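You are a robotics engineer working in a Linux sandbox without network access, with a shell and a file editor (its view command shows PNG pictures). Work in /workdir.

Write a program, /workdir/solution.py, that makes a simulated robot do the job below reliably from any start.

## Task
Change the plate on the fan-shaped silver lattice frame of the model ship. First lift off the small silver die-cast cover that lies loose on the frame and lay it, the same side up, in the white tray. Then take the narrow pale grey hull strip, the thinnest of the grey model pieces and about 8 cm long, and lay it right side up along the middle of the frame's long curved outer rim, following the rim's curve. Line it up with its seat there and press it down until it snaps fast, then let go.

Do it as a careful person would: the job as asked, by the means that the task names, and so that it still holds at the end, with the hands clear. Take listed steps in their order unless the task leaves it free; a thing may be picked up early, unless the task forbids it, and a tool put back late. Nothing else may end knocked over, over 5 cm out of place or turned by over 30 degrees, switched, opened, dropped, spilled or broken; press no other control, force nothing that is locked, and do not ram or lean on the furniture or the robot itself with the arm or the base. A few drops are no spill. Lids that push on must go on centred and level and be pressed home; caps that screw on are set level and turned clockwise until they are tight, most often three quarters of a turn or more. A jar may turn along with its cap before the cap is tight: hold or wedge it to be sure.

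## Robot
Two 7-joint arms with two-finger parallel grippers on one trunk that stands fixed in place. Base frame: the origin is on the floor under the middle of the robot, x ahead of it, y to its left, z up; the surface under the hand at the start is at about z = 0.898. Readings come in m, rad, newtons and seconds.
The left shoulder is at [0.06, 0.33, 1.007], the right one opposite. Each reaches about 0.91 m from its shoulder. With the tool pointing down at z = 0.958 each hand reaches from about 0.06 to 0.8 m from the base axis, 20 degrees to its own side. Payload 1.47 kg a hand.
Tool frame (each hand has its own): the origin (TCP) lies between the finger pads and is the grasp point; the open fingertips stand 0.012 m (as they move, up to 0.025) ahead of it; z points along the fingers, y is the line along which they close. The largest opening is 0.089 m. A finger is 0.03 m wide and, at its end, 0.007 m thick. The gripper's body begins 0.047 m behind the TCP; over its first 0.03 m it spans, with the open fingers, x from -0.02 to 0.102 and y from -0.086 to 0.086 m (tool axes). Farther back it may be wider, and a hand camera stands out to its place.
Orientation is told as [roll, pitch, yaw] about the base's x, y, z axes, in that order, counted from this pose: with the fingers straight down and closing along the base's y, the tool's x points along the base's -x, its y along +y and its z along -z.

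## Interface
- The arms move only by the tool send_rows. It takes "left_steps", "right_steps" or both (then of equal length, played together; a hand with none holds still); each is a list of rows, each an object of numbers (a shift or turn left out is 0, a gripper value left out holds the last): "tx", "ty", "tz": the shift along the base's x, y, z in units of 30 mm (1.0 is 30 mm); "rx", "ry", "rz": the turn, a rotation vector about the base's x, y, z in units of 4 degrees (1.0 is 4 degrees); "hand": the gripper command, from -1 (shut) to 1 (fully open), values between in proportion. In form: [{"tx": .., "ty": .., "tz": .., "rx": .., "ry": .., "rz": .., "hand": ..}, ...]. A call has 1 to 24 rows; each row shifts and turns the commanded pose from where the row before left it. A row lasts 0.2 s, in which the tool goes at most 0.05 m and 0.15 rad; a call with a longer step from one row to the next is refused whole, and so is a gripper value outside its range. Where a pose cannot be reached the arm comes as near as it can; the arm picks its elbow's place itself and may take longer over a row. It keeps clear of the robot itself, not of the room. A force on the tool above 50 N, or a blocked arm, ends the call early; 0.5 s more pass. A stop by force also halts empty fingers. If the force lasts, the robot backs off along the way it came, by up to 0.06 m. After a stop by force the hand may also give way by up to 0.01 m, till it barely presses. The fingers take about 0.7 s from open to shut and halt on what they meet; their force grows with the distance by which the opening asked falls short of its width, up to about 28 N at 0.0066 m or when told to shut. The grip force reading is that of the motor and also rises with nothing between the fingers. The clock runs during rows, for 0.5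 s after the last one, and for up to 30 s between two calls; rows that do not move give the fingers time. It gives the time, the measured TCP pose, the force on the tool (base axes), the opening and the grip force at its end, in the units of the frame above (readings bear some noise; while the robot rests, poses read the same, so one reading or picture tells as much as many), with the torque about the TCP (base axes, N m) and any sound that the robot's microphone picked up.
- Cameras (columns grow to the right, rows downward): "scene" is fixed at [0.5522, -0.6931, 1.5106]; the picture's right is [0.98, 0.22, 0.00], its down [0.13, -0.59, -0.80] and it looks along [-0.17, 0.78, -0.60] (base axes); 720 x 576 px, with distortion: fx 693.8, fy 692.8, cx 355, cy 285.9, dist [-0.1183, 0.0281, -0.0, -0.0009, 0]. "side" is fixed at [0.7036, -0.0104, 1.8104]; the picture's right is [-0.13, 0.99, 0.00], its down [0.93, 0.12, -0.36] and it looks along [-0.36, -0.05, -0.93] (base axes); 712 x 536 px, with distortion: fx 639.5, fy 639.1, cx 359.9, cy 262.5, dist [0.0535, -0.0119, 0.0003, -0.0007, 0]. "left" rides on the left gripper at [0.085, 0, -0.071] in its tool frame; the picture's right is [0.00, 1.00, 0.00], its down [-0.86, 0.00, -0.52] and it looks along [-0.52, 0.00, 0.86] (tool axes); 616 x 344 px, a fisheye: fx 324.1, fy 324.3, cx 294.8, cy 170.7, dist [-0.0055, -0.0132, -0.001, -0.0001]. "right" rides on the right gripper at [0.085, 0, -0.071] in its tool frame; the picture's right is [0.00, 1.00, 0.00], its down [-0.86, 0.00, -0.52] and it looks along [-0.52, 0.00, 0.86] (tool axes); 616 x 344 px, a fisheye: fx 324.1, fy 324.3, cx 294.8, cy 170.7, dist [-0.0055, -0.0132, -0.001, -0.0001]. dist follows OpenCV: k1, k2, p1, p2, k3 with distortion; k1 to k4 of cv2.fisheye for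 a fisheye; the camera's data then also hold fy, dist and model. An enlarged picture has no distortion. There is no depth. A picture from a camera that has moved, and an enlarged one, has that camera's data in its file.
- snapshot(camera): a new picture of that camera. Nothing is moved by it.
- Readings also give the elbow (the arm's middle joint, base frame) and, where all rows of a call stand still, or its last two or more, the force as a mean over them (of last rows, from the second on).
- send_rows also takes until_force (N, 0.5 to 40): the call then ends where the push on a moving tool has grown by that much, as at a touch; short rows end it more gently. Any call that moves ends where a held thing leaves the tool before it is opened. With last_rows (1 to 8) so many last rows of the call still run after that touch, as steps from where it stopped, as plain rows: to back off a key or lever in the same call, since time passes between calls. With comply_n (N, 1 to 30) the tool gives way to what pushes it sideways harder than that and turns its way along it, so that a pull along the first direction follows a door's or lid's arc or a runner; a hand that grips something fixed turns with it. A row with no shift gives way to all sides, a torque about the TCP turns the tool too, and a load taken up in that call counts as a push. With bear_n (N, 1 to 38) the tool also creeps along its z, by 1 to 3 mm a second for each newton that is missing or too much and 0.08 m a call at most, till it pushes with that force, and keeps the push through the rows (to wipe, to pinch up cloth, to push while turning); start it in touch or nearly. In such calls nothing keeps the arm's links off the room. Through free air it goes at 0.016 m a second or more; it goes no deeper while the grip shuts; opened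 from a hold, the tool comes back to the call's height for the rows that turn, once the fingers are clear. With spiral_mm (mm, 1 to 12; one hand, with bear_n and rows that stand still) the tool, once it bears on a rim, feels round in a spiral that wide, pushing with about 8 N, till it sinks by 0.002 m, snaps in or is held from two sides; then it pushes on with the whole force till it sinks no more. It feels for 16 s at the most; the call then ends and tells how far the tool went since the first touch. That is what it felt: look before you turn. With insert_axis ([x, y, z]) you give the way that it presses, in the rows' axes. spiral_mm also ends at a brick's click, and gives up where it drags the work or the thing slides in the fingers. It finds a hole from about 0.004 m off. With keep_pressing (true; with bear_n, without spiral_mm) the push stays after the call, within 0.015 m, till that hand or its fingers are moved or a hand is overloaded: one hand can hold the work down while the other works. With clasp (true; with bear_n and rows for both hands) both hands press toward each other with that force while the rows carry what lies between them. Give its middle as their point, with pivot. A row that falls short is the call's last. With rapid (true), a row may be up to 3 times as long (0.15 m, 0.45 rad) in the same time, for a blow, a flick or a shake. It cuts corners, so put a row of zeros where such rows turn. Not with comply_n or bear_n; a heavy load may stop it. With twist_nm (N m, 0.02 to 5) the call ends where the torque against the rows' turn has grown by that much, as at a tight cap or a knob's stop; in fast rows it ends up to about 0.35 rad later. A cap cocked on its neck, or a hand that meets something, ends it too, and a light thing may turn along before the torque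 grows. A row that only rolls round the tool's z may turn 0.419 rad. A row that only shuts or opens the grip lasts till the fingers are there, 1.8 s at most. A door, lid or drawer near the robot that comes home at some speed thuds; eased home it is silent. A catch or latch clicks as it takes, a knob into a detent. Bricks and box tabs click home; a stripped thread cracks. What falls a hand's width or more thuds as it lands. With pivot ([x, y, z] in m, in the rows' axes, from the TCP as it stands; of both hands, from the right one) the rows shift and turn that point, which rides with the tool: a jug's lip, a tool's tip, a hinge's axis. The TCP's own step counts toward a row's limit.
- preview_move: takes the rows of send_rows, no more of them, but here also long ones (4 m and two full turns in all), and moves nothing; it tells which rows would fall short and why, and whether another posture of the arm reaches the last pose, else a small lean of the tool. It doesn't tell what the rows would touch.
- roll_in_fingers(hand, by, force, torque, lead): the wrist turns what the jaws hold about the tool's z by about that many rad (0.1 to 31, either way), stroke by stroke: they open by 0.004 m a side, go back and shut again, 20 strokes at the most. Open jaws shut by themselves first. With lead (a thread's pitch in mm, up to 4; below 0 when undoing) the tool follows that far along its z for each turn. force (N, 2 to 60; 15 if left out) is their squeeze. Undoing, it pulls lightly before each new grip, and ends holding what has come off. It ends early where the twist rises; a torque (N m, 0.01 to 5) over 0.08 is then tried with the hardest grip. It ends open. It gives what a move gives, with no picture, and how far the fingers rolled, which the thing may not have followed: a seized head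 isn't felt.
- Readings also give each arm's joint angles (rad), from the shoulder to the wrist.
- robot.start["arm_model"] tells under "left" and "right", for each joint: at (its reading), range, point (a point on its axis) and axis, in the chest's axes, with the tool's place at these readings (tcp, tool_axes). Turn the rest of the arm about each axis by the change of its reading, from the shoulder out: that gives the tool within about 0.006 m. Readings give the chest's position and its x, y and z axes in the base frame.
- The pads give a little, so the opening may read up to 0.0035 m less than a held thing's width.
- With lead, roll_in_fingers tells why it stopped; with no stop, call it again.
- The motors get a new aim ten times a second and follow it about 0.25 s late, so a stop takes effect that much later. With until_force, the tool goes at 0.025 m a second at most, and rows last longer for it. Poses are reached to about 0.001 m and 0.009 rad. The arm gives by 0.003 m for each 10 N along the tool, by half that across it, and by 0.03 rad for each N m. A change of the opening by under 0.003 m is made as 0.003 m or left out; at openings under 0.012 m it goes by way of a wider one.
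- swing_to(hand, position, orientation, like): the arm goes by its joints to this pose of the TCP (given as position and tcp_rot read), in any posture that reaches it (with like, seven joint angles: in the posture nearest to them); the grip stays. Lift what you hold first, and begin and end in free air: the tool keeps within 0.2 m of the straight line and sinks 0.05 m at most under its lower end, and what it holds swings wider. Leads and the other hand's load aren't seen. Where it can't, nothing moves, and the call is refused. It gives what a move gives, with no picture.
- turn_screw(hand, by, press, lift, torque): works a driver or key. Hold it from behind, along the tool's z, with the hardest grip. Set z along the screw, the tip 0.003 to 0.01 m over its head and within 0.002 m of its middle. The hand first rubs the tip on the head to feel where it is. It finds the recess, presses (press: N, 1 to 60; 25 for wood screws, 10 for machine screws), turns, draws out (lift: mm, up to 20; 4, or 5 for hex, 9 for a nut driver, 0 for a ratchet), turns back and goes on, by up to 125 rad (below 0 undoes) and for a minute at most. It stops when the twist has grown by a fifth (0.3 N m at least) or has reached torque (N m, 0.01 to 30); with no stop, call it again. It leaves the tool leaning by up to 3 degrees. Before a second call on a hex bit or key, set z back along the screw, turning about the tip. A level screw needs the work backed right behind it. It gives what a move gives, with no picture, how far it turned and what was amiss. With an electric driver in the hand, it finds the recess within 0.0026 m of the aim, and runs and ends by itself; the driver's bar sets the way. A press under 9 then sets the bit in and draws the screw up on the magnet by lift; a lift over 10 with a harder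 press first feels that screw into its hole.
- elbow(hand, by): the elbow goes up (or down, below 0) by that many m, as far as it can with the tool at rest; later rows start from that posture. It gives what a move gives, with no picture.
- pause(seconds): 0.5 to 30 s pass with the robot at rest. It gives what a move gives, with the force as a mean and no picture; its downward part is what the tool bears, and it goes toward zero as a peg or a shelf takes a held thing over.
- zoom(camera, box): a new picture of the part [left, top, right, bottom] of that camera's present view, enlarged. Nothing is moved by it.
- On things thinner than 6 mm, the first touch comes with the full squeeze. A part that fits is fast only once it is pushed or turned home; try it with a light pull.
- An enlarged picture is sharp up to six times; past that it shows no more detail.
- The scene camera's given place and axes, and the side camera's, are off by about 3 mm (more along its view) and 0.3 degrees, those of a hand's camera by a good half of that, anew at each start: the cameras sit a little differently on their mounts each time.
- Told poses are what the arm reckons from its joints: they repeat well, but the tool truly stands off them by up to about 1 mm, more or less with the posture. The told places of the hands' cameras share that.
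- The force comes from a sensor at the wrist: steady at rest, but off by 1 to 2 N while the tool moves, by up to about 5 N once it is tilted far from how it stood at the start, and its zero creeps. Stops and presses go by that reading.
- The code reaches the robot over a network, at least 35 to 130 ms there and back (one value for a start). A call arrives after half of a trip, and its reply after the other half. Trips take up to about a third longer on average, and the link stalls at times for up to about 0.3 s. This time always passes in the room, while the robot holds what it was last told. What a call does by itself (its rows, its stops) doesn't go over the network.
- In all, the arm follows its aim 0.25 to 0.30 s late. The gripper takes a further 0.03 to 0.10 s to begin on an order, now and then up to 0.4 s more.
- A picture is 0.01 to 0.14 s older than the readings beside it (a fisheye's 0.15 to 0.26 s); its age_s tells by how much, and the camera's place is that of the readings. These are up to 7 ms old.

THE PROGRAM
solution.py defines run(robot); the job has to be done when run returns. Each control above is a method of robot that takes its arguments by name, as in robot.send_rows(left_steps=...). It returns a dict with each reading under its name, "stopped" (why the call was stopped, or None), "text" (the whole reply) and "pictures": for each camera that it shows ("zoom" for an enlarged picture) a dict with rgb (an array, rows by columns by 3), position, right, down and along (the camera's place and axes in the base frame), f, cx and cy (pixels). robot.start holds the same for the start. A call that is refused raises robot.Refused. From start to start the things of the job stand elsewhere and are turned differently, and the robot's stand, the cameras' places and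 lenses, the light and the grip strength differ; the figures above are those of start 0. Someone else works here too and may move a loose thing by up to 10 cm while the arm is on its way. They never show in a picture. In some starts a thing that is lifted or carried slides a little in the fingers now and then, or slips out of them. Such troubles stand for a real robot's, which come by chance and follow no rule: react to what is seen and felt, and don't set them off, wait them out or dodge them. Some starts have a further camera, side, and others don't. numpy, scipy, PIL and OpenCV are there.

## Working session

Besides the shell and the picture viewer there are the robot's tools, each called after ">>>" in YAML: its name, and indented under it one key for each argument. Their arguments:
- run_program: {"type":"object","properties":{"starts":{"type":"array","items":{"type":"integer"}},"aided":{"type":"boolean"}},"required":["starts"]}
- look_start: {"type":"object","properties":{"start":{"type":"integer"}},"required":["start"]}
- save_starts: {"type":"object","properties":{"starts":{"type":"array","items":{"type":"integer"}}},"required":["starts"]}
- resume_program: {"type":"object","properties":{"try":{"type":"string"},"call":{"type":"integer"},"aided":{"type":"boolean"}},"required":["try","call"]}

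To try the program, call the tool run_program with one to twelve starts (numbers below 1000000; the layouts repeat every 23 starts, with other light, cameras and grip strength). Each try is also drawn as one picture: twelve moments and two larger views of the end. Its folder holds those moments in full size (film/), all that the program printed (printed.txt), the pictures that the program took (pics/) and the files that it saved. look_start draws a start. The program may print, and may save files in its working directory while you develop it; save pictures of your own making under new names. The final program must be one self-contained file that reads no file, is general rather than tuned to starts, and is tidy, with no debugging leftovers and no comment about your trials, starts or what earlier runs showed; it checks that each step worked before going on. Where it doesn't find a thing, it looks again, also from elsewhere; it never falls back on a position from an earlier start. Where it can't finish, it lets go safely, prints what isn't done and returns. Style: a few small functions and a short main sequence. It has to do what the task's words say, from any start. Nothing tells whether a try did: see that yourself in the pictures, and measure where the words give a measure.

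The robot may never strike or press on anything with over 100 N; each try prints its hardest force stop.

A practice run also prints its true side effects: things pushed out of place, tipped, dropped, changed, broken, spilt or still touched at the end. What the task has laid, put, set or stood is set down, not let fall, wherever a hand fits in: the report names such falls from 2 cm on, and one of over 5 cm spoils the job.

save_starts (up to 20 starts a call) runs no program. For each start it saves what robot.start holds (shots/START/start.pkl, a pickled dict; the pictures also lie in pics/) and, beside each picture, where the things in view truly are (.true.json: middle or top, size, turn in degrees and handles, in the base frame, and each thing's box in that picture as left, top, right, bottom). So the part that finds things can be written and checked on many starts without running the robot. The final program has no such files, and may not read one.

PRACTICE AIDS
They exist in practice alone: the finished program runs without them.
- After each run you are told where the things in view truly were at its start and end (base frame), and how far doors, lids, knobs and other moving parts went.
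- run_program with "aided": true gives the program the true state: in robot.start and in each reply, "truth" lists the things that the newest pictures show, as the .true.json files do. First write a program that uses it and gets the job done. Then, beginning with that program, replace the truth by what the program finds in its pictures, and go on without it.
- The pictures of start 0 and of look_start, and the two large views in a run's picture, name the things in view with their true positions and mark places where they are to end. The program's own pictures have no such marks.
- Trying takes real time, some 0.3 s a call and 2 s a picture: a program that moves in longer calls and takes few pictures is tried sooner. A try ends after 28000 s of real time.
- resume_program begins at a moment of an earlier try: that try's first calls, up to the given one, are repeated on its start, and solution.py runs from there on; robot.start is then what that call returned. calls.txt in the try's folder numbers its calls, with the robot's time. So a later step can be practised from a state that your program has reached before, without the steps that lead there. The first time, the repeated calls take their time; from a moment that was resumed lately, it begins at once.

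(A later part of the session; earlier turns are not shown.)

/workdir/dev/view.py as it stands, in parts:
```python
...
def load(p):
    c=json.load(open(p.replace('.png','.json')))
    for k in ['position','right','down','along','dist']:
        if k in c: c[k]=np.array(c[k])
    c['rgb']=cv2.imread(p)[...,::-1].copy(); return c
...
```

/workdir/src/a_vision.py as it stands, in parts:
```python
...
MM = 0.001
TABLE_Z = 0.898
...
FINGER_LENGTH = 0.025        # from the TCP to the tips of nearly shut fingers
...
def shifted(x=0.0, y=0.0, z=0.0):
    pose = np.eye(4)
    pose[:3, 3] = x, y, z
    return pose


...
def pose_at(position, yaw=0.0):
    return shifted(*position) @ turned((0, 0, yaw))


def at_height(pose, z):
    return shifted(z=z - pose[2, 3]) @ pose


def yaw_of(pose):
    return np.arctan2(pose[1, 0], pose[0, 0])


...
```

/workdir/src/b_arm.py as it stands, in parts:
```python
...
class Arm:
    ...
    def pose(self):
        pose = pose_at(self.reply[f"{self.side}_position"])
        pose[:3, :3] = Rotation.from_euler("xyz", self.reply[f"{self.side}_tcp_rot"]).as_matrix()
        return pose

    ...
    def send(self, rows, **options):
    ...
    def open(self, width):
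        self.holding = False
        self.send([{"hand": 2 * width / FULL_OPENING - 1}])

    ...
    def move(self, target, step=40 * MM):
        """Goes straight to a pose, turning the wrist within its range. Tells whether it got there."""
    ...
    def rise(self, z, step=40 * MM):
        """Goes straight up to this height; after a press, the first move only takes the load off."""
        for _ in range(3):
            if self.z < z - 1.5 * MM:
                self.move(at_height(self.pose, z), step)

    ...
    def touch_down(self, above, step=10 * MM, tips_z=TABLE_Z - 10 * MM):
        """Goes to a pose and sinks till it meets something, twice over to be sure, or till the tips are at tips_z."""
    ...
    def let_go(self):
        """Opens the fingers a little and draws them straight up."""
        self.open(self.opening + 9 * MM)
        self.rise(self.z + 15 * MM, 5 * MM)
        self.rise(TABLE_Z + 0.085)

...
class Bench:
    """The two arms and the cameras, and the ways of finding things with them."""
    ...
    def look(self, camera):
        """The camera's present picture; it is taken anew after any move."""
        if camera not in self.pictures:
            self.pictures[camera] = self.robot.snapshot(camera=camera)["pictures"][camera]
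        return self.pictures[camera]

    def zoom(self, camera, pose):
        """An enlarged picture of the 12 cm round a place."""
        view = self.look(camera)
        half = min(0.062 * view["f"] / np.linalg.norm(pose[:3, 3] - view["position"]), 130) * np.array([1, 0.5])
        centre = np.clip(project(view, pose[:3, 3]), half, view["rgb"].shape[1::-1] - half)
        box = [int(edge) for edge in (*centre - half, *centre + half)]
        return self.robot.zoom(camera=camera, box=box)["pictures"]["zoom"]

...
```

```bash
cd /workdir && cat src/b_arm.py && cat dev/tail.py && cat build.sh && cat dev/ed.py
```

```text
# ---------------------------------------------------------------- the robot

class Unfinished(Exception):
    """The job can't be carried on."""


class Missed(Exception):
    """The hand didn't get to the thing, doesn't have it, or no longer has it."""


class Arm:
    """One arm. Its pose is the TCP's, counted from the fingers pointing down and closing along y."""

    def __init__(self, robot, side, pictures):
        self.robot, self.side, self.pictures, self.reply = robot, side, pictures, robot.start
        self.sign = 1 if side == "left" else -1
        self.mid_yaw = 2.4 * self.sign
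        self.shoulder = np.add(robot.start["chest position"], robot.start["arm_model"][side]["point"][0])
        self.heard, self.holding, self.taken_at = "", False, None

    @property
    def pose(self):
        pose = pose_at(self.reply[f"{self.side}_position"])
        pose[:3, :3] = Rotation.from_euler("xyz", self.reply[f"{self.side}_tcp_rot"]).as_matrix()
        return pose

    @property
    def z(self):
        return self.pose[2, 3]

    @property
    def tips(self):
        return (self.pose @ shifted(z=-FINGER_LENGTH))[:3, 3]

    @property
    def opening(self):
        return self.reply[f"{self.side}_opening"]

    @property
    def snapped(self):
        """Whether a snap was heard, and no pop of the part coming off again after it."""
        return self.heard.rfind("snap") > self.heard.rfind("pop")

    def stretch(self, pose):
        return np.linalg.norm(pose[:2, 3] - self.shoulder[:2])

    def grip_pose(self, pose, turn=0.0):
        """The upright pose that grips a thing across its width and leaves the wrist room for a later turn."""
        def effort(yaw):
            yaw = wrap(yaw, self.mid_yaw)
            strain = max(abs(yaw - self.mid_yaw), abs(wrap(yaw + turn - self.mid_yaw)))
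            return abs(yaw - wrap(yaw_of(self.pose), self.mid_yaw)) + 10 * (strain > 2.8)
        return pose_at(pose[:3, 3], min(yaw_of(pose) + np.pi / 2, yaw_of(pose) - np.pi / 2, key=effort))

    def leaning(self, pose, spare=0.0):
        """Tips an upright pose about the fingertips, as far as the arm needs to get there with reach to spare."""
        outward = np.append(pose[:2, 3] - self.shoulder[:2], 0) / self.stretch(pose)
        lean = np.clip((self.stretch(pose) + spare - UPRIGHT_REACH) / 0.24, 0, 0.45)
        tips = pose @ shifted(z=-FINGER_LENGTH) @ turned(lean * np.cross(outward, (0, 0, 1)) @ pose[:3, :3])
        return shifted(z=40 * MM * lean) @ tips @ shifted(z=FINGER_LENGTH)

    def send(self, rows, **options):
        self.pictures.clear()
        rows = [{key: float(value) for key, value in row.items()} for row in rows]
        self.reply = self.robot.send_rows(**{f"{self.side}_steps": rows}, **options)
        self.heard += str(self.reply.get("heard", ""))
        stopped = self.reply["stopped"]
        if self.holding and (self.reply[f"{self.side}_grip_force"] < 4 or "left the tool" in str(stopped)):
            raise Missed
        return stopped

    def open(self, width):
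        self.holding = False
        self.send([{"hand": 2 * width / FULL_OPENING - 1}])

    def grip(self, width, squeeze):
        """Shuts on a thing of this width and tells whether it has it. If so, moves raise Missed once it is lost."""
        self.open(width - squeeze)
        self.holding, self.taken_at = abs(self.opening - width) < 2 * MM, self.pose
        return self.holding

    def follow(self, poses, **options):
        """Goes through these poses, with one row for each, unless it is stopped."""
        rows = []
        for a, b in zip([self.pose, *poses], poses):
            turn = Rotation.from_matrix(b[:3, :3] @ a[:3, :3].T).as_rotvec(degrees=True)
            rows.append(dict(zip(("tx", "ty", "tz", "rx", "ry", "rz"), [*(b - a)[:3, 3] / 0.03, *turn / 4])))
        for first in range(0, len(rows), 24):
            if self.send(rows[first:first + 24], **options):
                return

    def move(self, target, step=40 * MM):
        """Goes straight to a pose, turning the wrist within its range. Tells whether it got there."""
        ends = self.pose, target
        yaws = [wrap(yaw_of(end), self.mid_yaw) for end in ends]
        leans = [Rotation.from_matrix((end @ turned((0, 0, -yaw)))[:3, :3]).as_rotvec()
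                 for end, yaw in zip(ends, yaws)]
        places = [end[:3, 3] for end in ends]
        angle = abs(yaws[1] - yaws[0]) + np.linalg.norm(leans[1] - leans[0])
        count = 2 + int(max(np.linalg.norm(places[1] - places[0]) / step, angle / 0.14))
        path = zip(*(np.linspace(*pair, count)[1:] for pair in (places, leans, yaws)))
        self.follow([shifted(*place) @ turned(lean) @ turned((0, 0, yaw)) for place, lean, yaw in path])
        return np.all(np.abs(self.pose - target) < (0.04, 0.04, 0.04, 5 * MM))

    def rise(self, z, step=40 * MM):
        """Goes straight up to this height; after a press, the first move only takes the load off."""
        for _ in range(3):
            if self.z < z - 1.5 * MM:
                self.move(at_height(self.pose, z), step)

    def hover(self, pose, height):
        """Goes to where the hand's camera looks at an upright pose's place, the TCP this far over the table.

        If its posture keeps it from getting there, it sets out afresh from its parking place.
        """
        self.rise(TABLE_Z + 0.07)
        low = self.leaning(at_height(pose, TABLE_Z + FINGER_LENGTH), spare=0.4 * (height - 0.05))
        view = low @ shifted(z=height - FINGER_LENGTH)
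        if not self.move(view):
            self.park()
            self.move(view)

    def touch_down(self, above, step=10 * MM, tips_z=TABLE_Z - 10 * MM):
        """Goes to a pose and sinks till it meets something, twice over to be sure, or till the tips are at tips_z."""
        if not self.move(above, step):
            raise Missed
        last = np.inf
        while last - self.z > 0.7 * MM and self.z > tips_z + FINGER_LENGTH + 0.7 * MM:
            last, drop = self.z, min(self.z - FINGER_LENGTH - tips_z, 24 * MM)
            count = int(np.ceil(0.99 * drop / MM))
            self.send([{"tz": -drop / count / 0.03}] * count, until_force=2.5)

    def let_go(self):
        """Opens the fingers a little and draws them straight up."""
        self.open(self.opening + 9 * MM)
        self.rise(self.z + 15 * MM, 5 * MM)
        self.rise(TABLE_Z + 0.085)

    def set_down(self, hand):
        """Carries what it holds to over this pose of the hand, and sets it down there."""
        self.rise(self.taken_at[2, 3] + 19 * MM, 4 * MM)
        self.touch_down(at_height(hand, self.z), 20 * MM)
        self.let_go()

    def drag(self, spot, way):
        """Draws a flat thing 18 mm along the table, with the shut fingertips on this spot of its back."""
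        self.open(0)
        self.touch_down(at_height(self.grip_pose(spot), TABLE_Z + FINGER_LENGTH + 20 * MM))
        tx, ty = way[:2] / np.linalg.norm(way[:2]) * 2 * MM / 0.03
        self.send([{}] * 6 + [{"tx": tx, "ty": ty}] * 9, bear_n=6)
        self.rise(TABLE_Z + 0.1)

    def park(self):
        """Goes out of the way and back to its first posture, after setting down anything that it still holds."""
        if self.holding:
            self.holding = False
            self.touch_down(self.pose)
            self.let_go()
        home = pose_at((0.33, 0.45 * self.sign, TABLE_Z + 0.27))
        if distance(self.pose, home) > 0.01:
            self.rise(TABLE_Z + 0.085)
            self.move(home)
            with suppress(self.robot.Refused):
                self.reply = self.robot.swing_to(hand=self.side, position=home[:3, 3].tolist(), orientation=[0, 0, 0],
                                                 like=self.robot.start[f"{self.side}_joint angles"])


class Bench:
    """The two arms and the cameras, and the ways of finding things with them."""

    def __init__(self, robot):
        self.robot, self.pictures = robot, dict(robot.start["pictures"])
        self.cameras = list(self.pictures)
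        self.arms = [Arm(robot, side, self.pictures) for side in ("left", "right")]

    def look(self, camera):
        """The camera's present picture; it is taken anew after any move."""
        if camera not in self.pictures:
            self.pictures[camera] = self.robot.snapshot(camera=camera)["pictures"][camera]
        return self.pictures[camera]

    def zoom(self, camera, pose):
        """An enlarged picture of the 12 cm round a place."""
        view = self.look(camera)
        half = min(0.062 * view["f"] / np.linalg.norm(pose[:3, 3] - view["position"]), 130) * np.array([1, 0.5])
        centre = np.clip(project(view, pose[:3, 3]), half, view["rgb"].shape[1::-1] - half)
        box = [int(edge) for edge in (*centre - half, *centre + half)]
        return self.robot.zoom(camera=camera, box=box)["pictures"]["zoom"]

    def nearer_arm(self, *poses):
        """The arm that best reaches all of these poses; the other one is moved out of its way."""
        near, far = sorted(self.arms, key=lambda arm: max(map(arm.stretch, poses)))
        far.park()
        return near

    def confirm(self, camera, shape, pose):
        """A known pose as this camera now shows it, and whether it does show the shape there."""
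        seen, share = fit(self.look(camera), shape, pose, 20 * MM, lift=4 * MM, tilt=0.005)
        return (seen, True) if share > 0.5 else (pose, False)

    def search(self, shape):
        """The shape's pose from the camera that shows it best, or None."""
        pose, score = best(found for camera in self.cameras for found in candidates(self.look(camera), shape))
        return level(pose) if score > 0.65 else None

    def locate(self, shape, search=None):
        """Searches for the shape, if need be again with the arms out of the way and from other places."""
        search, places = search or (lambda: self.search(shape)), [None, *LOOKOUTS]
        while (pose := search()) is None:
            if not places:
                raise Unfinished(f"the {shape.name} is nowhere to be seen")
            for arm in self.arms:
                arm.park()
            if place := places.pop(0):
                view = pose_at((*place, TABLE_Z + 0.22))
                self.nearer_arm(view).move(view)
        return pose


# ======================================================== dev logging
import sys as _sys
def _fmt(p):
    return 'None' if p is None else '(%.1f %.1f %.1f | %.2f %.2f %.2f)' % (*(p[:3,3]*1000), *Rotation.from_matrix(p[:3,:3]).as_euler('xyz',degrees=True))
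_N=[0]; _SEEN={}
class _Spy:
    def __init__(s, r): s.r=r; s.start=r.start; s.Refused=r.Refused; s.tr(r.start)
    def tr(s, r):
        for t in r.get('truth', []):
            if t['name'] in ('narrow hull strip','die-cast hull cover','metal ship frame','parts tray'):
                v=(t.get('centre',t.get('top')),t.get('yaw'),t.get('tilt'))
                if t['name']=='parts tray': v=(v[0][:2],v[1])
                if _SEEN.get(t['name'])!=v: _SEEN[t['name']]=v; print('      TRUE',t['name'],v)
    def __getattr__(s, name):
        def call(**kw):
            r=getattr(s.r,name)(**kw); _N[0]+=1
            who=[f.f_code.co_name for f in (_sys._getframe(i) for i in range(1,4))]
            if name=='send_rows':
                side='left' if 'left_steps' in kw else 'right'
                o={k:v for k,v in kw.items() if not k.endswith('_steps')}
                print('%3d %5.1f %s %s n=%d %s p=%s rot=%s F=%s op=%.1f g=%.0f %s %s'%(_N[0],r['clock'],side[0].upper(),'<'.join(who[1:]),len(kw[side+'_steps']),o or '',
                    np.round(np.array(r[side+'_position'])*1000,1).tolist(),np.round(np.degrees(r[side+'_tcp_rot']),1).tolist(),r[side+'_contact_force'],r[side+'_opening']*1000,r[side+'_grip_force'],
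                    ('STOP '+r['stopped'].split('): ')[-1][:(14 if 'changed by as much' in r['stopped'] else 120)]) if r['stopped'] else '',{k:v for k,v in r.items() if 'heard' in k or 'went' in k or 'short' in k} or ''))
                i=r['text'].find('out of reach')
                if i>=0: print('      SHORT',r['text'][i:i+150].replace('\n',' '),r[side+'_joint angles'])
            else: print('%3d %s %s'%(_N[0],name,kw if name!='swing_to' else kw['hand']))
            s.tr(r)
            return r
        return call
_fit,_cand,_run=fit,candidates,run
def fit(picture, shape, guess, *a, **k):
    r=_fit(picture, shape, guess, *a, **k)
    if _sys._getframe(1).f_code.co_name not in ('<genexpr>','<listcomp>'): print('      fit',shape.name,_fmt(guess),'->',_fmt(r[0]),'%.2f'%r[1])
    return r
def candidates(picture, shape, *a, **k):
    r=list(_cand(picture, shape, *a, **k)); q=sorted(r,key=lambda p:-p[1])
    Z=bool(k)
    if q and (Z or q[0][1]>0.4): print('      find'+('Z' if Z else '')+('g' if picture.get('grey',np.zeros(1)).dtype==np.float32 else ''),'UPT' if shape is UPTURNED else shape.name,_fmt(q[0][0]),' '.join('%.2f'%s for p,s in q[:2]))
    return r
_find_cover,_bm=find_cover,best_matches
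def best_matches(grid,shape,match):
    r=_bm(grid,shape,match); _SEEN['bm']=r; return r
def find_cover(*a):
    r=_find_cover(*a); print('      find_cover',_fmt(r),['%.2f@%.0f,%.0f'%(s,*(p[:2,3]*1000)) for p,s in _SEEN['bm'][:3]]); return r
def run(robot):
    import io, contextlib, traceback
    buf=io.StringIO()
    try:
        with contextlib.redirect_stdout(buf): _run(_Spy(robot))
    finally:
        open('log.txt','w').write(buf.getvalue())
        for l in buf.getvalue().splitlines():
            if l.startswith('Not done'): print(l)
        print('slips',buf.getvalue().count('left the tool'),'short',buf.getvalue().count('SHORT'))
#!/bin/sh
cd /workdir
cat src/a_vision.py src/b_arm.py src/c_task.py > src/main.py
if [ "$1" = final ]; then cp src/main.py solution.py; else cat src/main.py dev/tail.py $1 > solution.py; fi
python3 -m py_compile solution.py && wc -l solution.py
import re
def sub(s,old,new):
    assert s.count(old)==1,(s.count(old),old); return s.replace(old,new)
def fn(s,name,new):
    m=re.search(r'^def %s\(.*?(?=^def |^# ---|^class |\Z)'%name,s,re.S|re.M); return s[:m.start()]+(new.strip('\n')+'\n\n\n' if new else '')+s[m.end():]
a=open('/workdir/src/a_vision.py').read(); b=open('/workdir/src/b_arm.py').read(); c=open('/workdir/src/c_task.py').read()
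def save():
    for n,s in (('a_vision',a),('b_arm',b),('c_task',c)): open('/workdir/src/%s.py'%n,'w').write(s.rstrip('\n')+'\n')
```

```bash
cd /workdir && cat src/a_vision.py
```

```text
"""Moves the die-cast cover from the ship frame into the tray, then snaps the hull strip onto the rim.

Lengths are in metres and angles in radians, except for the outlines, which are in millimetres.
A pose is a 4 x 4 matrix in the base frame; the origin of each thing lies on its top face.
"""
from contextlib import suppress

import cv2
import numpy as np
from scipy.ndimage import gaussian_filter1d, map_coordinates, maximum_filter
from scipy.spatial.transform import Rotation

MM = 0.001
TABLE_Z = 0.898
WORK_CENTRE, WORK_RADIUS = (0.5, 0.0), 0.45
LOOKOUTS = (0.4, 0.05), (0.55, -0.1), (0.4, 0.25), (0.3, -0.15)      # where a hand goes to search from
FULL_OPENING = 0.0887
FINGER_LENGTH = 0.025        # from the TCP to the tips of nearly shut fingers
CARRY_Z = TABLE_Z + 0.044    # the TCP's height at which the held strip clears the frame and its screws
OVER_TRAY_Z = TABLE_Z + 0.061    # and that at which the held cover clears the tray's walls
COVER_WIDTH, STRIP_WIDTH = 25.3 * MM, 9.7 * MM      # as the fingers read them
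UPRIGHT_REACH = 0.675        # from the shoulder, with the fingers straight down


# ---------------------------------------------------------------- poses

def shifted(x=0.0, y=0.0, z=0.0):
    pose = np.eye(4)
    pose[:3, 3] = x, y, z
    return pose


def turned(rotation_vector):
    pose = np.eye(4)
    pose[:3, :3] = Rotation.from_rotvec(rotation_vector).as_matrix()
    return pose


def pose_at(position, yaw=0.0):
    return shifted(*position) @ turned((0, 0, yaw))


def at_height(pose, z):
    return shifted(z=z - pose[2, 3]) @ pose


def yaw_of(pose):
    return np.arctan2(pose[1, 0], pose[0, 0])


def wrap(angle, around=0.0):
    return (angle - around + np.pi) % (2 * np.pi) - np.pi + around


def distance(a, b):
    """The horizontal distance between two poses."""
    return np.linalg.norm(a[:2, 3] - b[:2, 3])


def level(pose):
    return pose_at(pose[:3, 3], yaw_of(pose))


QUARTER_TURN, HALF_TURN = turned((0, 0, np.pi / 2)), turned((0, 0, np.pi))


# ---------------------------------------------------------------- shapes

class Shape:
    """A thing's top face: counter-clockwise polygons, and points with outward normals along their edges.

    All in millimetres: its height over the table, the cell size at which it is searched for,
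    the spacing of the points, and the width of its edges.
    """

    def __init__(self, name, polygons, height, cell, spacing, edge):
        self.name, self.height, self.cell, self.edge = name, height * MM, cell * MM, edge * MM
        polygons = [np.array(p, np.float32) for p in polygons]
        edges = []
        for polygon in polygons:
            for a, b in zip(polygon, np.roll(polygon, -1, axis=0)):
                count = max(1, round(np.linalg.norm(b - a) / spacing))
                normal = np.array([b[1] - a[1], a[0] - b[0]]) / np.linalg.norm(b - a)
                for share in (np.arange(count) + 0.5) / count:
                    point = a + share * (b - a)
                    outside = tuple(map(float, point + 3 * normal))
                    if all(cv2.pointPolygonTest(p, outside, True) < -2.5 for p in polygons if p is not polygon):
                        edges.append([*point * MM, 0, *normal, 0])
        self.points, self.normals = np.hsplit(np.array(edges), 2)
        self.polygons = [p * MM for p in polygons]


RADII = 114.4, 169.1, 224.0, 278.8       # of the frame's arcs


def bar(a, b, width):
    side = np.array([b[1] - a[1], a[0] - b[0]]) / np.linalg.norm(b - a) * width / 2
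    return [a + side, b + side, b - side, a - side]


def lattice():
    """The frame's spokes and arcs; the origin is the middle of the outer rim, x points outward."""
    def node(radius, degrees):
        return radius * np.array([np.cos(np.radians(degrees)), np.sin(np.radians(degrees))]) - (RADII[-1], 0)

    spokes = [bar(node(RADII[0], a), node(RADII[-1], a), 7.5) for a in range(-30, 31, 15)]
    return spokes + [bar(node(r, a), node(r, a + 10), width)
                     for r, width in zip(RADII, (6.4, 6.5, 6.8, 6.9)) for a in range(-30, 30, 10)]


FRAME = Shape("frame", lattice(), height=9, cell=3, spacing=3, edge=1)
TRAY = Shape("tray", [[(60, -72), (60, 72), (52, 80), (-52, 80), (-60, 72), (-60, -72), (-52, -80), (52, -80)]],
             height=22, cell=4, spacing=4, edge=4)
COVER = Shape("cover", [[(-12.5, -40), (6.5, -38), (12.5, -20), (12.5, 20), (6.5, 38), (-12.5, 40)]],
              height=16, cell=1.5, spacing=1.5, edge=2.5)
STRIP = Shape("strip", [[(3.7, -40.25), (3.43, -30.6), (3.18, -22.6), (2.95, -12.7), (2.83, -2.7), (2.76, 7.2),
                         (2.64, 17.2), (2.49, 25.1), (2.29, 33.85), (-5.54, 31.65), (-5.87, 26.1), (-6.2, 21.1),
                         (-6.53, 15.2), (-6.72, 9.2), (-6.8, 3.2), (-6.8, -2.7), (-6.69, -8.7), (-6.39, -14.7),
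                         (-5.93, -19.7), (-5.26, -24.6), (-4.51, -29.6), (-3.73, -34.6)]],
              height=3.3, cell=1.5, spacing=0.7, edge=1)
UPTURNED = Shape("strip", [STRIP.polygons[0][::-1] * (1, -1) / MM], height=2.5, cell=1.5, spacing=0.7, edge=1)
MIDDLE = shifted(x=-2 * MM)              # from the strip's origin to halfway between its long edges
GRIP_SPOTS = np.arange(-24, 25, 3) * MM  # along the strip
HOLES = Shape("seat", [[(1.7 * np.cos(a), y - 1.7 * np.sin(a)) for a in np.radians(range(0, 360, 15))]
                       for y in (-15, 15)], height=11, cell=0.3, spacing=1, edge=0.4)
SEAT = shifted(-2.5 * MM, 1.9 * MM, 1.5 * MM)       # from the frame to the middle between the holes for the pegs


# ---------------------------------------------------------------- seeing

def project(picture, points):
    """The pixels (column, row) at which points of the base frame appear."""
    rays = (points - picture["position"]) @ np.array([picture[k] for k in ("right", "down", "along")]).T
    a, b = np.moveaxis(rays[..., :2] / np.maximum(rays[..., 2:], 1e-6), -1, 0)
    k, r2 = picture.get("dist"), a * a + b * b
    if picture.get("model") == "fisheye":
        angle = np.arctan(np.sqrt(r2))
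        scale = angle * np.polyval([*k[::-1], 1], angle ** 2) / np.sqrt(r2 + 1e-18)
        a, b = a * scale, b * scale
    elif k is not None:
        scale = np.polyval([k[4], k[1], k[0], 1], np.minimum(r2, 2))
        a, b = (a * scale + 2 * k[2] * a * b + k[3] * (r2 + 2 * a * a),
                b * scale + 2 * k[3] * a * b + k[2] * (r2 + 2 * b * b))
    return np.stack([picture["cx"] + picture["f"] * a, picture["cy"] + picture.get("fy", picture["f"]) * b], -1)


def brightness(picture, points):
    """The grey values at which points of the base frame appear; NaN outside the picture."""
    if "grey" not in picture:
        picture["grey"] = picture["rgb"].mean(axis=2)
    pixels = project(picture, points)
    return map_coordinates(picture["grey"], [pixels[..., 1], pixels[..., 0]], order=1, cval=np.nan)


def strip_views(picture):
    """Two ways of seeing the strip, each with the score that it must reach.

    On the bare table it is simply bright; among the frame's bars only its greenish tint tells it apart.
    """
    rgb = cv2.GaussianBlur(np.float32(picture["rgb"]), (0, 0), 1)
    tint, grey = rgb @ np.float32((-0.58, 1, -0.42)), rgb.mean(axis=2)
    tint = (tint - grey * np.median(tint / (grey + 5))) * (rgb.max(axis=2) < 250)
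    return (picture, 0.75), ({**picture, "grey": np.clip(20 + 10 * tint, 0, 150)}, 0.55)


def edge_offsets(picture, points, normals, reach, blur):
    """How far along each normal the picture turns from bright to dark, and where it does so clearly."""
    steps = np.linspace(-reach, reach, 41)
    step, row = steps[1] - steps[0], np.arange(len(points))
    profiles = brightness(picture, points[:, None] + steps[:, None] * normals[:, None])
    seen, profiles = np.isfinite(profiles).all(axis=1), np.nan_to_num(profiles)
    slopes = -gaussian_filter1d(profiles, max(1.2, blur / step), axis=1, order=1, mode="nearest")
    peak = slopes[:, 1:-1].argmax(axis=1) + 1
    before, at, after = (slopes[row, peak + i] for i in (-1, 0, 1))
    offsets = steps[peak] + step * np.clip(0.5 * (before - after) / (before - 2 * at + after - 1e-9), -1, 1)
    inner, outer = (profiles[row, np.clip(peak + i, 0, 40)] for i in (-8, 8))
    return offsets, seen & (inner - outer > 4 + 0.1 * inner), seen


def fit(picture, shape, guess, reach, lift=0.01 * MM, tilt=1e-4):
    """Fits the shape's outline to the picture's edges within reach of a guessed pose.

    lift and tilt tell how unsure the guess's height and slope are. Returns the pose and the share
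    of the outline in view that lies on edges.
    """
    pose, moved = guess.copy(), np.zeros(6)
    prior = np.diag(1 / np.array([0.05, 0.05, lift, tilt, tilt, 1.0]) ** 2)
    pixel = np.linalg.norm(guess[:3, 3] - picture["position"]) / picture["f"]
    finest = max(shape.edge, 2.5 * pixel)
    for span in np.geomspace(max(reach, finest), finest, 7):
        arms, normals, up = shape.points @ pose[:3, :3].T, shape.normals @ pose[:3, :3].T, pose[:3, 2]
        offsets, clear, seen = edge_offsets(picture, arms + pose[:3, 3], normals, span, 0.7 * pixel)
        rays = arms + pose[:3, 3] - picture["position"]
        gains = normals - np.outer((normals * rays).sum(axis=1) / (rays @ up), up)
        jacobian, change = np.hstack([gains, np.cross(arms, gains)]), np.zeros(6)
        for tolerance in np.geomspace(span, span / 7, 8):
            weights = clear / (1 + ((offsets - jacobian @ change) / tolerance) ** 2) / (0.5 * span) ** 2
            change = np.linalg.solve(jacobian.T * weights @ jacobian + prior,
                                     jacobian.T @ (weights * offsets) - prior @ moved)
        moved += change
        pose[:3, 3] += change[:3]
        pose[:3, :3] = Rotation.from_rotvec(change[3:]).as_matrix() @ pose[:3, :3]
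    on_edge = clear & (np.abs(offsets - jacobian @ change) < 0.3 * finest)
    return pose, on_edge.sum() / max(seen.sum(), 0.5 * len(seen))


def top_view(picture, z, centre, radius, cell):
    """A level grid of points round centre, and the grey values there; what is out of view counts as dark."""
    axis = np.arange(-radius, radius, cell)
    grid = np.stack(np.broadcast_arrays(centre[0] + axis, centre[1] + axis[:, None], z), axis=-1)
    view = brightness(picture, grid)
    return grid, np.float32(np.nan_to_num(view, nan=np.percentile(picture["grey"], 25)))


def best_matches(grid, shape, match):
    """Tries the shape's silhouette at all turns; match scores it at all places. Returns four poses with scores."""
    top, top_yaw = np.zeros((2, *grid.shape[:2]))
    for yaw in np.radians(np.arange(0, 360, 4)):
        corners = [p @ turned((0, 0, yaw))[:2, :2].T / shape.cell for p in shape.polygons]
        low = np.floor(np.vstack(corners).min(axis=0)).astype(int) - 4
        size = np.ceil(np.vstack(corners).max(axis=0)).astype(int) + 5 - low
        silhouette = np.zeros(4 * size[::-1], np.uint8)
        for polygon in corners:
            cv2.fillPoly(silhouette, [np.round(4 * (polygon - low) + 1.5).astype(np.int32)], 255)
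        scores = match(np.float32(cv2.resize(silhouette, tuple(size), interpolation=cv2.INTER_AREA)))
        scores = cv2.warpAffine(scores, np.c_[np.eye(2), -low], top.shape)
        top_yaw[scores > top], top = yaw, np.maximum(top, scores)
    peaks = np.argwhere((top == maximum_filter(top, 11)) & (top > 0.3))
    peaks = sorted(map(tuple, peaks), key=lambda peak: -top[peak])[:4]
    return [(pose_at(grid[peak], top_yaw[peak]), top[peak]) for peak in peaks]


def candidates(picture, shape, centre=WORK_CENTRE, radius=WORK_RADIUS, tilt=0.005):
    """Yields likely poses of a bright shape that lies on the table, each with a score from 0 to 1."""
    grid, view = top_view(picture, TABLE_Z + shape.height, centre, radius, shape.cell)
    view += 3 * (np.indices(view.shape).sum(axis=0) % 2)        # keeps blank areas from matching
    for guess, likeness in best_matches(grid, shape, lambda s: cv2.matchTemplate(view, s, cv2.TM_CCOEFF_NORMED)):
        pose, share = best(fit(picture, shape, start, 3 * shape.cell, lift=3 * MM, tilt=tilt)
                           for start in (guess, guess @ HALF_TURN))
        yield pose, share * likeness ** 0.5


def best(scored):
    """The pose with the highest score, and that score."""
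    return max(scored, key=lambda pair: pair[1], default=(None, 0.0))


def morph(image, operation, size):
    return cv2.morphologyEx(image, operation, cv2.getStructuringElement(cv2.MORPH_ELLIPSE, (size, size)))


def inside_tray(tray, points):
    """How far points lie inside the tray's outline."""
    return (TRAY.polygons[0].max(axis=0) - np.abs((points - tray[:3, 3]) @ tray[:3, :2])).min(axis=-1)


def find_cover(picture, tray, place):
    """The cover's pose near a place, or None.

    Outside the tray it is a bright patch wider than the frame's bars; inside, only its dark outline shows.
    """
    grid, view = top_view(picture, TABLE_Z + COVER.height, place[:2, 3], 0.17, COVER.cell)
    view, depth = np.log(view + 10), inside_tray(tray, grid)
    dark = np.percentile(view, 25)
    patches = morph(np.where(depth < -2 * MM, view, dark), cv2.MORPH_OPEN, 7)
    edges = (morph(patches, cv2.MORPH_GRADIENT, 3) / 0.3 * (depth < -4 * MM)
             + morph(cv2.GaussianBlur(view, (0, 0), 0.6), cv2.MORPH_BLACKHAT, 5) / 0.05 * (depth > 11 * MM))
    edges = morph(np.minimum(edges, 1) ** 2, cv2.MORPH_DILATE, 3)
    not_cover = np.maximum(edges, (patches < dark + 0.25) & (depth < -4 * MM))

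    def match(silhouette):
        body = np.float32(silhouette > 127)
        rim, core = body - morph(body, cv2.MORPH_ERODE, 3), morph(body, cv2.MORPH_ERODE, 9)
        return (cv2.matchTemplate(edges, rim / rim.sum(), cv2.TM_CCORR)
                - cv2.matchTemplate(not_cover, core / core.sum(), cv2.TM_CCORR))

    pose, score = best((pose, score - 20 * distance(pose, place) ** 2)
                       for pose, score in best_matches(grid, COVER, match))
    return pose if score > 0.5 else None
```

```bash
cd /workdir && cat dev/lg.sh; grep -n "" runs/070_start79/log.txt | sed -n '1,400p' | awk 'NR>0' | grep -v "find\|fit " | sed -n '45,115p' | cut -c1-260; ls runs/070_start79/pics | head -60
```

```text
#!/bin/sh
# compact log
sed -e 's/send<//' -e 's/  */ /g' -e 's/die-cast hull //; s/narrow hull //; s/metal ship //; s/parts //' -e "s/{'until_force': 2.5}//" -e 's/the force on t//' -e 's/, /,/g' runs/$1/log.txt | cut -c1-220
60: 32 snapshot {'camera': 'scene'}
62: 33 snapshot {'camera': 'right'}
64: 34 snapshot {'camera': 'left'}
66: 35 snapshot {'camera': 'side'}
68: 36  57.4 L send<open n=1  p=[330.1, 450.2, 1168.3] rot=[0.0, -0.2, -0.1] F=[-0.5, -0.1, 0.0] op=88.8 g=0  
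69: 37  60.8 L send<follow n=14  p=[632.8, 20.7, 1064.5] rot=[-12.6, 6.6, 89.0] F=[-0.2, 0.3, 1.2] op=88.8 g=0  
70: 38 snapshot {'camera': 'left'}
73: 39 snapshot {'camera': 'scene'}
75: 40 snapshot {'camera': 'right'}
78: 41 snapshot {'camera': 'side'}
88: 42 zoom {'camera': 'scene', 'box': [407, 398, 507, 448]}
91: 43  72.7 L send<open n=1  p=[632.0, 20.1, 1062.5] rot=[-12.6, 6.8, 89.0] F=[-0.7, 0.2, 0.0] op=24.0 g=0  
92: 44  74.9 L send<follow n=8  p=[411.9, 201.9, 956.5] rot=[-0.1, 0.2, 89.4] F=[-0.6, 0.3, 0.0] op=23.6 g=0  
93: 45 snapshot {'camera': 'left'}
94: 46 zoom {'camera': 'left', 'box': [164, 119, 424, 249]}
98: 47  76.4 L send<follow n=2  p=[402.3, 202.0, 943.2] rot=[0.3, -0.2, 90.0] F=[-0.4, 0.1, 0.3] op=23.6 g=0  
99: 48  81.5 L send<touch_down n=24 {'until_force': 2.5} p=[402.6, 202.0, 922.8] rot=[0.3, -0.2, 90.0] F=[-0.3, 0.0, 0.5] op=23.6 g=0 STOP the force on t 
100: 49  82.8 L send<touch_down n=10 {'until_force': 2.5} p=[402.5, 202.1, 922.8] rot=[0.3, -0.2, 90.0] F=[-0.1, -0.1, 0.3] op=24.0 g=0 STOP the force on t 
101: 50  83.6 L send<pick_strip n=1  p=[402.7, 202.0, 922.8] rot=[0.3, -0.2, 90.0] F=[-1.2, 0.8, 3.0] op=23.6 g=0  
102: 51  84.6 L send<open n=1  p=[401.4, 202.2, 922.7] rot=[0.2, -0.1, 90.0] F=[-0.1, 0.2, 0.8] op=9.6 g=19  
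103:      TRUE narrow hull strip ([0.402, 0.198, 0.899], -91.0, 0)
104: 52  86.2 L send<follow n=5  p=[402.2, 202.2, 941.9] rot=[0.2, -0.1, 90.0] F=[-0.4, -0.1, 0.4] op=9.6 g=19  
105:      TRUE narrow hull strip ([0.402, 0.198, 0.918], -91.0, 0)
106: 53  88.6 L send<follow n=14  p=[449.9, 42.7, 942.1] rot=[0.3, -0.3, 90.0] F=[-0.3, 0.0, 0.3] op=6.0 g=0 STOP the held thing left the tool; the commanded pose is now the measured one 
107:      TRUE narrow hull strip ([0.443, 0.045, 0.915], -85.0, 156)
108: 54  89.7 L send<open n=1  p=[449.5, 42.8, 941.9] rot=[0.3, -0.3, 90.0] F=[-0.2, 0.2, 0.1] op=15.1 g=0  
109:      TRUE narrow hull strip ([0.438, 0.045, 0.915], -85.0, 156)
110: 55  91.1 L send<follow n=4  p=[450.0, 42.4, 957.6] rot=[0.3, -0.3, 90.0] F=[-0.2, -0.1, 0.3] op=15.1 g=0  
111:      TRUE narrow hull strip ([0.439, 0.045, 0.93], -85.0, 156)
112: 56  91.9 L send<follow n=1  p=[449.4, 42.8, 982.7] rot=[0.3, -0.3, 90.0] F=[-0.3, -0.1, 0.0] op=15.1 g=0  
113:      TRUE narrow hull strip ([0.439, 0.045, 0.955], -85.0, 156)
114: 57  93.3 L send<open n=1  p=[449.6, 42.6, 982.8] rot=[0.3, -0.3, 90.0] F=[-0.1, 0.2, 0.0] op=88.3 g=0  
115:      TRUE narrow hull strip ([0.402, 0.045, 0.968], -85.0, 156)
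116: 58  94.1 L send<follow n=1  p=[448.7, 42.3, 1018.3] rot=[0.0, 0.1, 90.0] F=[-0.4, 0.3, 0.0] op=88.3 g=0  
117:      TRUE narrow hull strip ([0.401, 0.045, 1.004], -85.0, 156)
118: 59 snapshot {'camera': 'scene'}
120: 60 snapshot {'camera': 'right'}
121:      TRUE narrow hull strip ([0.402, 0.045, 1.003], -84.0, 156)
123: 61 snapshot {'camera': 'left'}
125: 62 snapshot {'camera': 'side'}
133: 63 zoom {'camera': 'side', 'box': [288, 298, 357, 332]}
138: 64 zoom {'camera': 'scene', 'box': [225, 329, 318, 375]}
143: 65 zoom {'camera': 'side', 'box': [320, 288, 389, 323]}
148: 66 zoom {'camera': 'side', 'box': [286, 284, 355, 318]}
153: 67 zoom {'camera': 'scene', 'box': [284, 317, 376, 363]}
154:      TRUE narrow hull strip ([0.401, 0.045, 1.003], -84.0, 156)
159: 68 zoom {'camera': 'scene', 'box': [314, 321, 406, 367]}
172: 69 zoom {'camera': 'right', 'box': [572, 221, 616, 242]}
177: 70 zoom {'camera': 'side', 'box': [510, 487, 579, 521]}
182: 71 zoom {'camera': 'side', 'box': [288, 298, 357, 332]}
187: 72 zoom {'camera': 'scene', 'box': [225, 329, 318, 375]}
192: 73 zoom {'camera': 'right', 'box': [554, 257, 598, 279]}
197: 74 zoom {'camera': 'scene', 'box': [203, 306, 292, 351]}
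202: 75 113.4 L send<follow n=12  p=[330.6, 450.8, 1166.7] rot=[-0.1, 0.1, -0.2] F=[-0.1, 0.1, 0.3] op=88.3 g=0  
203:      TRUE narrow hull strip ([0.333, 0.498, 1.152], -174.0, 156)
204: 76 swing_to left
205:      TRUE narrow hull strip ([0.332, 0.498, 1.153], -174.0, 156)
206: 77 snapshot {'camera': 'scene'}
209: 78 snapshot {'camera': 'right'}
211: 79 snapshot {'camera': 'left'}
214: 80 snapshot {'camera': 'side'}
217: 81 zoom {'camera': 'left', 'box': [0, 97, 70, 133]}
222: 82 118.1 L send<open n=1  p=[330.0, 449.9, 1167.8] rot=[0.1, 0.1, 0.0] F=[-0.6, 0.2, 0.4] op=24.4 g=0  
223:      TRUE narrow hull strip ([0.332, 0.466, 1.141], -174.0, 156)
224: 83 121.3 L send<follow n=13  p=[388.8, -17.8, 956.3] rot=[0.1, -0.1, 18.1] F=[-0.3, 0.4, 0.8] op=24.4 g=0  
225:      TRUE narrow hull strip ([0.386, -0.002, 0.929], -156.0, 156)
226: 84 snapshot {'camera': 'left'}
227:      TRUE narrow hull strip ([0.385, -0.002, 0.928], -156.0, 156)
228: 85 zoom {'camera': 'left', 'box': [162, 120, 422, 250]}
233: 86 122.8 L send<follow n=1  p=[388.4, -17.9, 967.2] rot=[0.0, -0.1, 18.0] F=[-0.6, 0.1, 0.1] op=24.4 g=0  
234:      TRUE narrow hull strip ([0.385, -0.002, 0.94], -156.0, 156)
000_left.json
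000_left.png
000_right.json
000_right.png
000_scene.json
000_scene.png
000_side.json
000_side.png
007_left.json
007_left.png
010_left.json
010_left.png
022_left.json
022_left.png
033_scene.json
033_scene.png
034_right.json
034_right.png
035_left.json
035_left.png
036_side.json
036_side.png
040_scene.json
040_scene.png
041_right.json
041_right.png
042_left.json
042_left.png
043_side.json
043_side.png
047_left.json
047_left.png
048_scene.json
048_scene.png
049_right.json
049_right.png
050_side.json
050_side.png
051_zoom.json
051_zoom.png
055_left.json
055_left.png
056_zoom.json
056_zoom.png
073_scene.json
073_scene.png
074_right.json
074_right.png
075_left.json
075_left.png
076_side.json
076_side.png
077_zoom.json
077_zoom.png
078_zoom.json
078_zoom.png
079_zoom.json
079_zoom.png
081_zoom.json
081_zoom.png
```

View /workdir/runs/070_start79/pics/075_left.png

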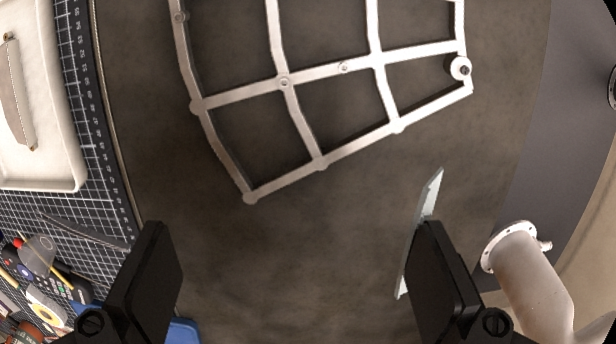

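View /workdir/runs/070_start79/pics/073_scene.png

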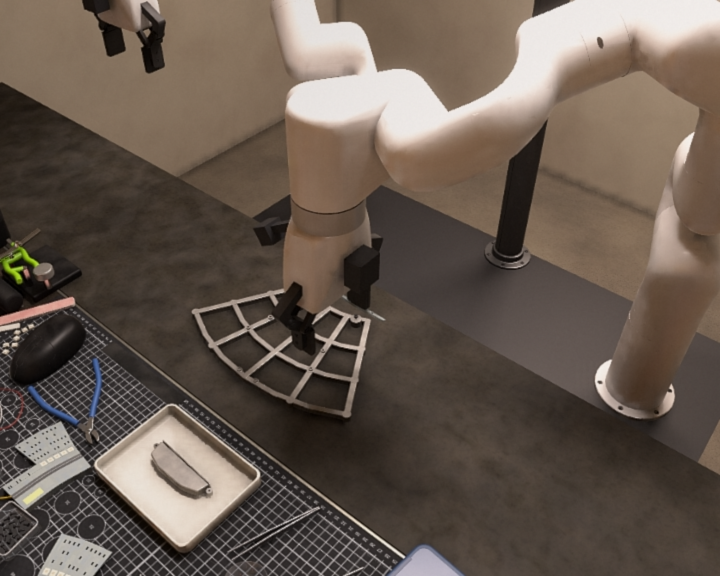

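```bash
cd /workdir && ls runs/070_start79/pics | sed -n '60,110p' | tr '\n' ' '; cat dev/view.py | head -40; cat dev/x_mount.py; cat dev/withhome.sh
```

```text
081_zoom.png 082_zoom.json 082_zoom.png 083_zoom.json 083_zoom.png 084_zoom.json 084_zoom.png 086_zoom.json 086_zoom.png 087_zoom.json 087_zoom.png 088_zoom.json 088_zoom.png 089_zoom.json 089_zoom.png 090_zoom.json 090_zoom.png 094_scene.json 094_scene.png 095_right.json 095_right.png 096_left.json 096_left.png 097_side.json 097_side.png 098_zoom.json 098_zoom.png 1001_left.json 1001_left.png 1002_zoom.json 1002_zoom.png 1007_scene.json 1007_scene.png 1008_right.json 1008_right.png 1009_left.json 1009_left.png 1010_side.json 1010_side.png 1011_zoom.json 1011_zoom.png 1012_zoom.json 1012_zoom.png 1013_zoom.json 1013_zoom.png 1014_zoom.json 1014_zoom.png 1015_zoom.json 1015_zoom.png 1016_zoom.json 1016_zoom.png import json,sys,glob,os
exec(open('/workdir/src/main.py').read())
def load(p):
    c=json.load(open(p.replace('.png','.json')))
    for k in ['position','right','down','along','dist']:
        if k in c: c[k]=np.array(c[k])
    c['rgb']=cv2.imread(p)[...,::-1].copy(); return c
def fmt(p):
    return 'None' if p is None else '(%.2f %.2f %.2f | %.2f %.2f %.2f)' % (*(p[:3,3]*1000), *Rotation.from_matrix(p[:3,:3]).as_euler('xyz',degrees=True))
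def draw(pic,*pairs,scale=1):
    im=cv2.resize(pic['rgb'][...,::-1].copy(),None,fx=scale,fy=scale,interpolation=cv2.INTER_CUBIC)
    for shape,pose in pairs:
        if pose is None: continue
        P=shape.points@pose[:3,:3].T+pose[:3,3]; N=shape.normals@pose[:3,:3].T
        pixel=np.linalg.norm(pose[:3,3]-pic['position'])/pic['f']; fin=max(1e-3,2.5*pixel)
        off,clear,seen=edge_offsets(pic,P,N,fin,0.7*pixel)
        for (u,v),o,c in zip(project(pic,P),off,clear):
            if abs(u)<5000 and abs(v)<5000: cv2.circle(im,(int(((u+.5)*scale-.5)*16),int(((v+.5)*scale-.5)*16)),16,(0,255,0) if c and abs(o)<0.3*fin else (0,0,255),-1,cv2.LINE_AA,4)
    return im
def sheet(out,ims,cols):
    H=max(i.shape[0] for i in ims); W=max(i.shape[1] for i in ims); rows=(len(ims)+cols-1)//cols
    M=np.zeros((rows*H,cols*W,3),np.uint8)
    for k,i in enumerate(ims): M[k//cols*H:k//cols*H+i.shape[0],k%cols*W:k%cols*W+i.shape[1]]=i
    cv2.imwrite(out,M)

import pickle
def _bench(robot):
    st=pickle.load(open('/workdir/shots/0/start.pkl','rb'))
    s=dict(robot.start); s['arm_model']=st['arm_model']; s['pictures']={k:None for k in ('scene','left','right')}
    robot.start=s
    b=Bench(robot); b.pictures.clear(); return b
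def _run(robot):
    bench=_bench(robot)
    try: mount_strip(bench)
    except Unfinished as t: print('Not done',t)
    for arm in bench.arms: arm.park()
    bench.look('scene')
#!/bin/sh
# withhome.sh homeX homeY lastX lastY
cd /workdir; ./build.sh dev/x_mount.py; sed -i "s/home, last, gripped = None, None, True/home, last, gripped = pose_at(($1, $2, 0.9), 0), pose_at(($3, $4, 0.9)), True/" solution.py; grep -c "gripped = pose_at" solution.py
```

```bash
cd /workdir && cat > dev/x_stuck.py <<'EOF'

import pickle
def _bench(robot):
    st=pickle.load(open('/workdir/shots/0/start.pkl','rb'))
    s=dict(robot.start); s['arm_model']=st['arm_model']; s['pictures']={k:None for k in ('scene','left','right')}
    robot.start=s
    b=Bench(robot); b.pictures.clear(); return b
def _run(robot):
    bench=_bench(robot)
    arm=bench.arms[0]
    arm.let_go()
    bench.look('left')
    arm.open(24*MM)
    home=pose_at((0.40,0.20,0.9),yaw_of(arm.pose))
    arm.move(at_height(home,TABLE_Z+0.085))
    bench.zoom('left',arm.pose@shifted(z=-0.025))
    bench.zoom('scene',arm.pose@shifted(z=-0.025))
    arm.touch_down(at_height(home,TABLE_Z+FINGER_LENGTH+20*MM))
    bench.look('left')
    arm.rise(arm.z+10*MM,4*MM)
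    bench.look('left')
    arm.touch_down(arm.pose)
    arm.send([{}]*6,bear_n=6)
    bench.look('left')
    arm.rise(arm.z+10*MM,4*MM)
    bench.look('left')
EOF
./build.sh dev/x_stuck.py
```

```text
894 solution.py
```

>>> resume_program:
  try: "070_start79"
  call: 53
  aided: true

```text
start 79: the program ran to its end; ended at 113 s after 24 calls; force stops 0; side effects: spine strip tipped; picture: runs/071_start79/film.png
truly, at the start (base frame, m): die-cast hull cover middle [0.458, -0.051, 0.912], turned -90.0 degrees; parts tray top [0.67, 0.0, 0.903], turned -90.0 degrees; metal ship frame middle [0.427, -0.05, 0.903], turned -90.0 degrees; narrow hull strip middle [0.399, 0.198, 0.899], turned -90.0 degrees; strip of black tape middle [0.599, -0.161, 0.9], turned -90.0 degrees; nipper handle middle [0.661, -0.177, 0.904], turned to -0.0 degrees (shut 0.0, open 16.0); tweezers middle [0.646, 0.13, 0.905], turned -21.0 degrees; parts tray middle [0.67, 0.0, 0.91], turned -90.0 degrees; tweezers leg middle [0.641, 0.138, 0.905], turned to -0.0 degrees (shut 0.0, open 5.0); computer mouse middle [0.661, -0.287, 0.918], turned -78.0 degrees; phone middle [0.645, 0.293, 0.906], turned -96.0 degrees; sprue nippers middle [0.707, -0.18, 0.904], turned -106.0 degrees; cable clip middle [0.607, 0.405, 0.906], turned -62.0 degrees; remote number 7 key middle [0.707, 0.231, 0.917], slid to -0.0 (shut 0.0, open 0.001); remote number 6 key middle [0.711, 0.207, 0.917], slid to -0.0 (shut 0.0, open 0.001); measuring cup middle [0.714, 0.16, 0.916], turned -90.0 degrees
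truly, at the end (base frame, m): die-cast hull cover middle [0.668, -0.004, 0.909], turned -92.0 degrees; parts tray top [0.67, 0.0, 0.903], turned -90.0 degrees; metal ship frame middle [0.427, -0.05, 0.903], turned -90.0 degrees; narrow hull strip middle [0.386, 0.203, 0.899], turned -87.0 degrees; tweezers middle [0.646, 0.13, 0.905], turned -21.0 degrees; tweezers leg middle [0.641, 0.138, 0.905], turned to -0.0 degrees (shut 0.0, open 5.0); phone middle [0.645, 0.293, 0.906], turned -96.0 degrees; cable clip middle [0.607, 0.405, 0.906], turned -62.0 degrees; remote number 7 key middle [0.707, 0.231, 0.917], slid to -0.0 (shut 0.0, open 0.001); remote number 6 key middle [0.711, 0.207, 0.917], slid to -0.0 (shut 0.0, open 0.001); remote number 5 key middle [0.714, 0.217, 0.917], slid to -0.0 (shut 0.0, open 0.001); measuring cup middle [0.714, 0.16, 0.916], turned -90.0 degrees; remote number 4 key middle [0.717, 0.227, 0.917], slid to -0.0 (shut 0.0, open 0.001); remote number 3 key middle [0.721, 0.204, 0.917], slid to -0.0 (shut 0.0, open 0.001); wooden stick middle [0.723, 0.177, 0.911], turned 141.0 degrees; remote number 2 key middle [0.724, 0.214, 0.917], slid to -0.0 (shut 0.0, open 0.001)
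truly, parts that move: nipper handle turns from 0 (shut) to 16 (open) degrees: -0 at the start, -0 to -0 on the way, -0 at the end; tweezers leg turns from 0 (shut) to 5 (open) degrees: -0 at the start, -0 to -0 on the way, -0 at the end; remote number 7 key slides from 0 (shut) to 1 (open) mm: -0 at the start, -0 to -0 on the way, -0 at the end; remote number 6 key slides from 0 (shut) to 1 (open) mm: -0 at the start, -0 to -0 on the way, -0 at the end; remote number 5 key slides from 0 (shut) to 1 (open) mm: -0 at the start, -0 to -0 on the way, -0 at the end; work light key slides from 0 (shut) to 1 (open) mm: -0 at the start, -0 to -0 on the way, -0 at the end; lamp remote key slides from 0 (shut) to 1 (open) mm: -0 at the start, -0 to -0 on the way, -0 at the end; work light dimmer key slides from 0 (shut) to 1 (open) mm: -0 at the start, -0 to -0 on the way, -0 at the end
slips 0 short 0
```

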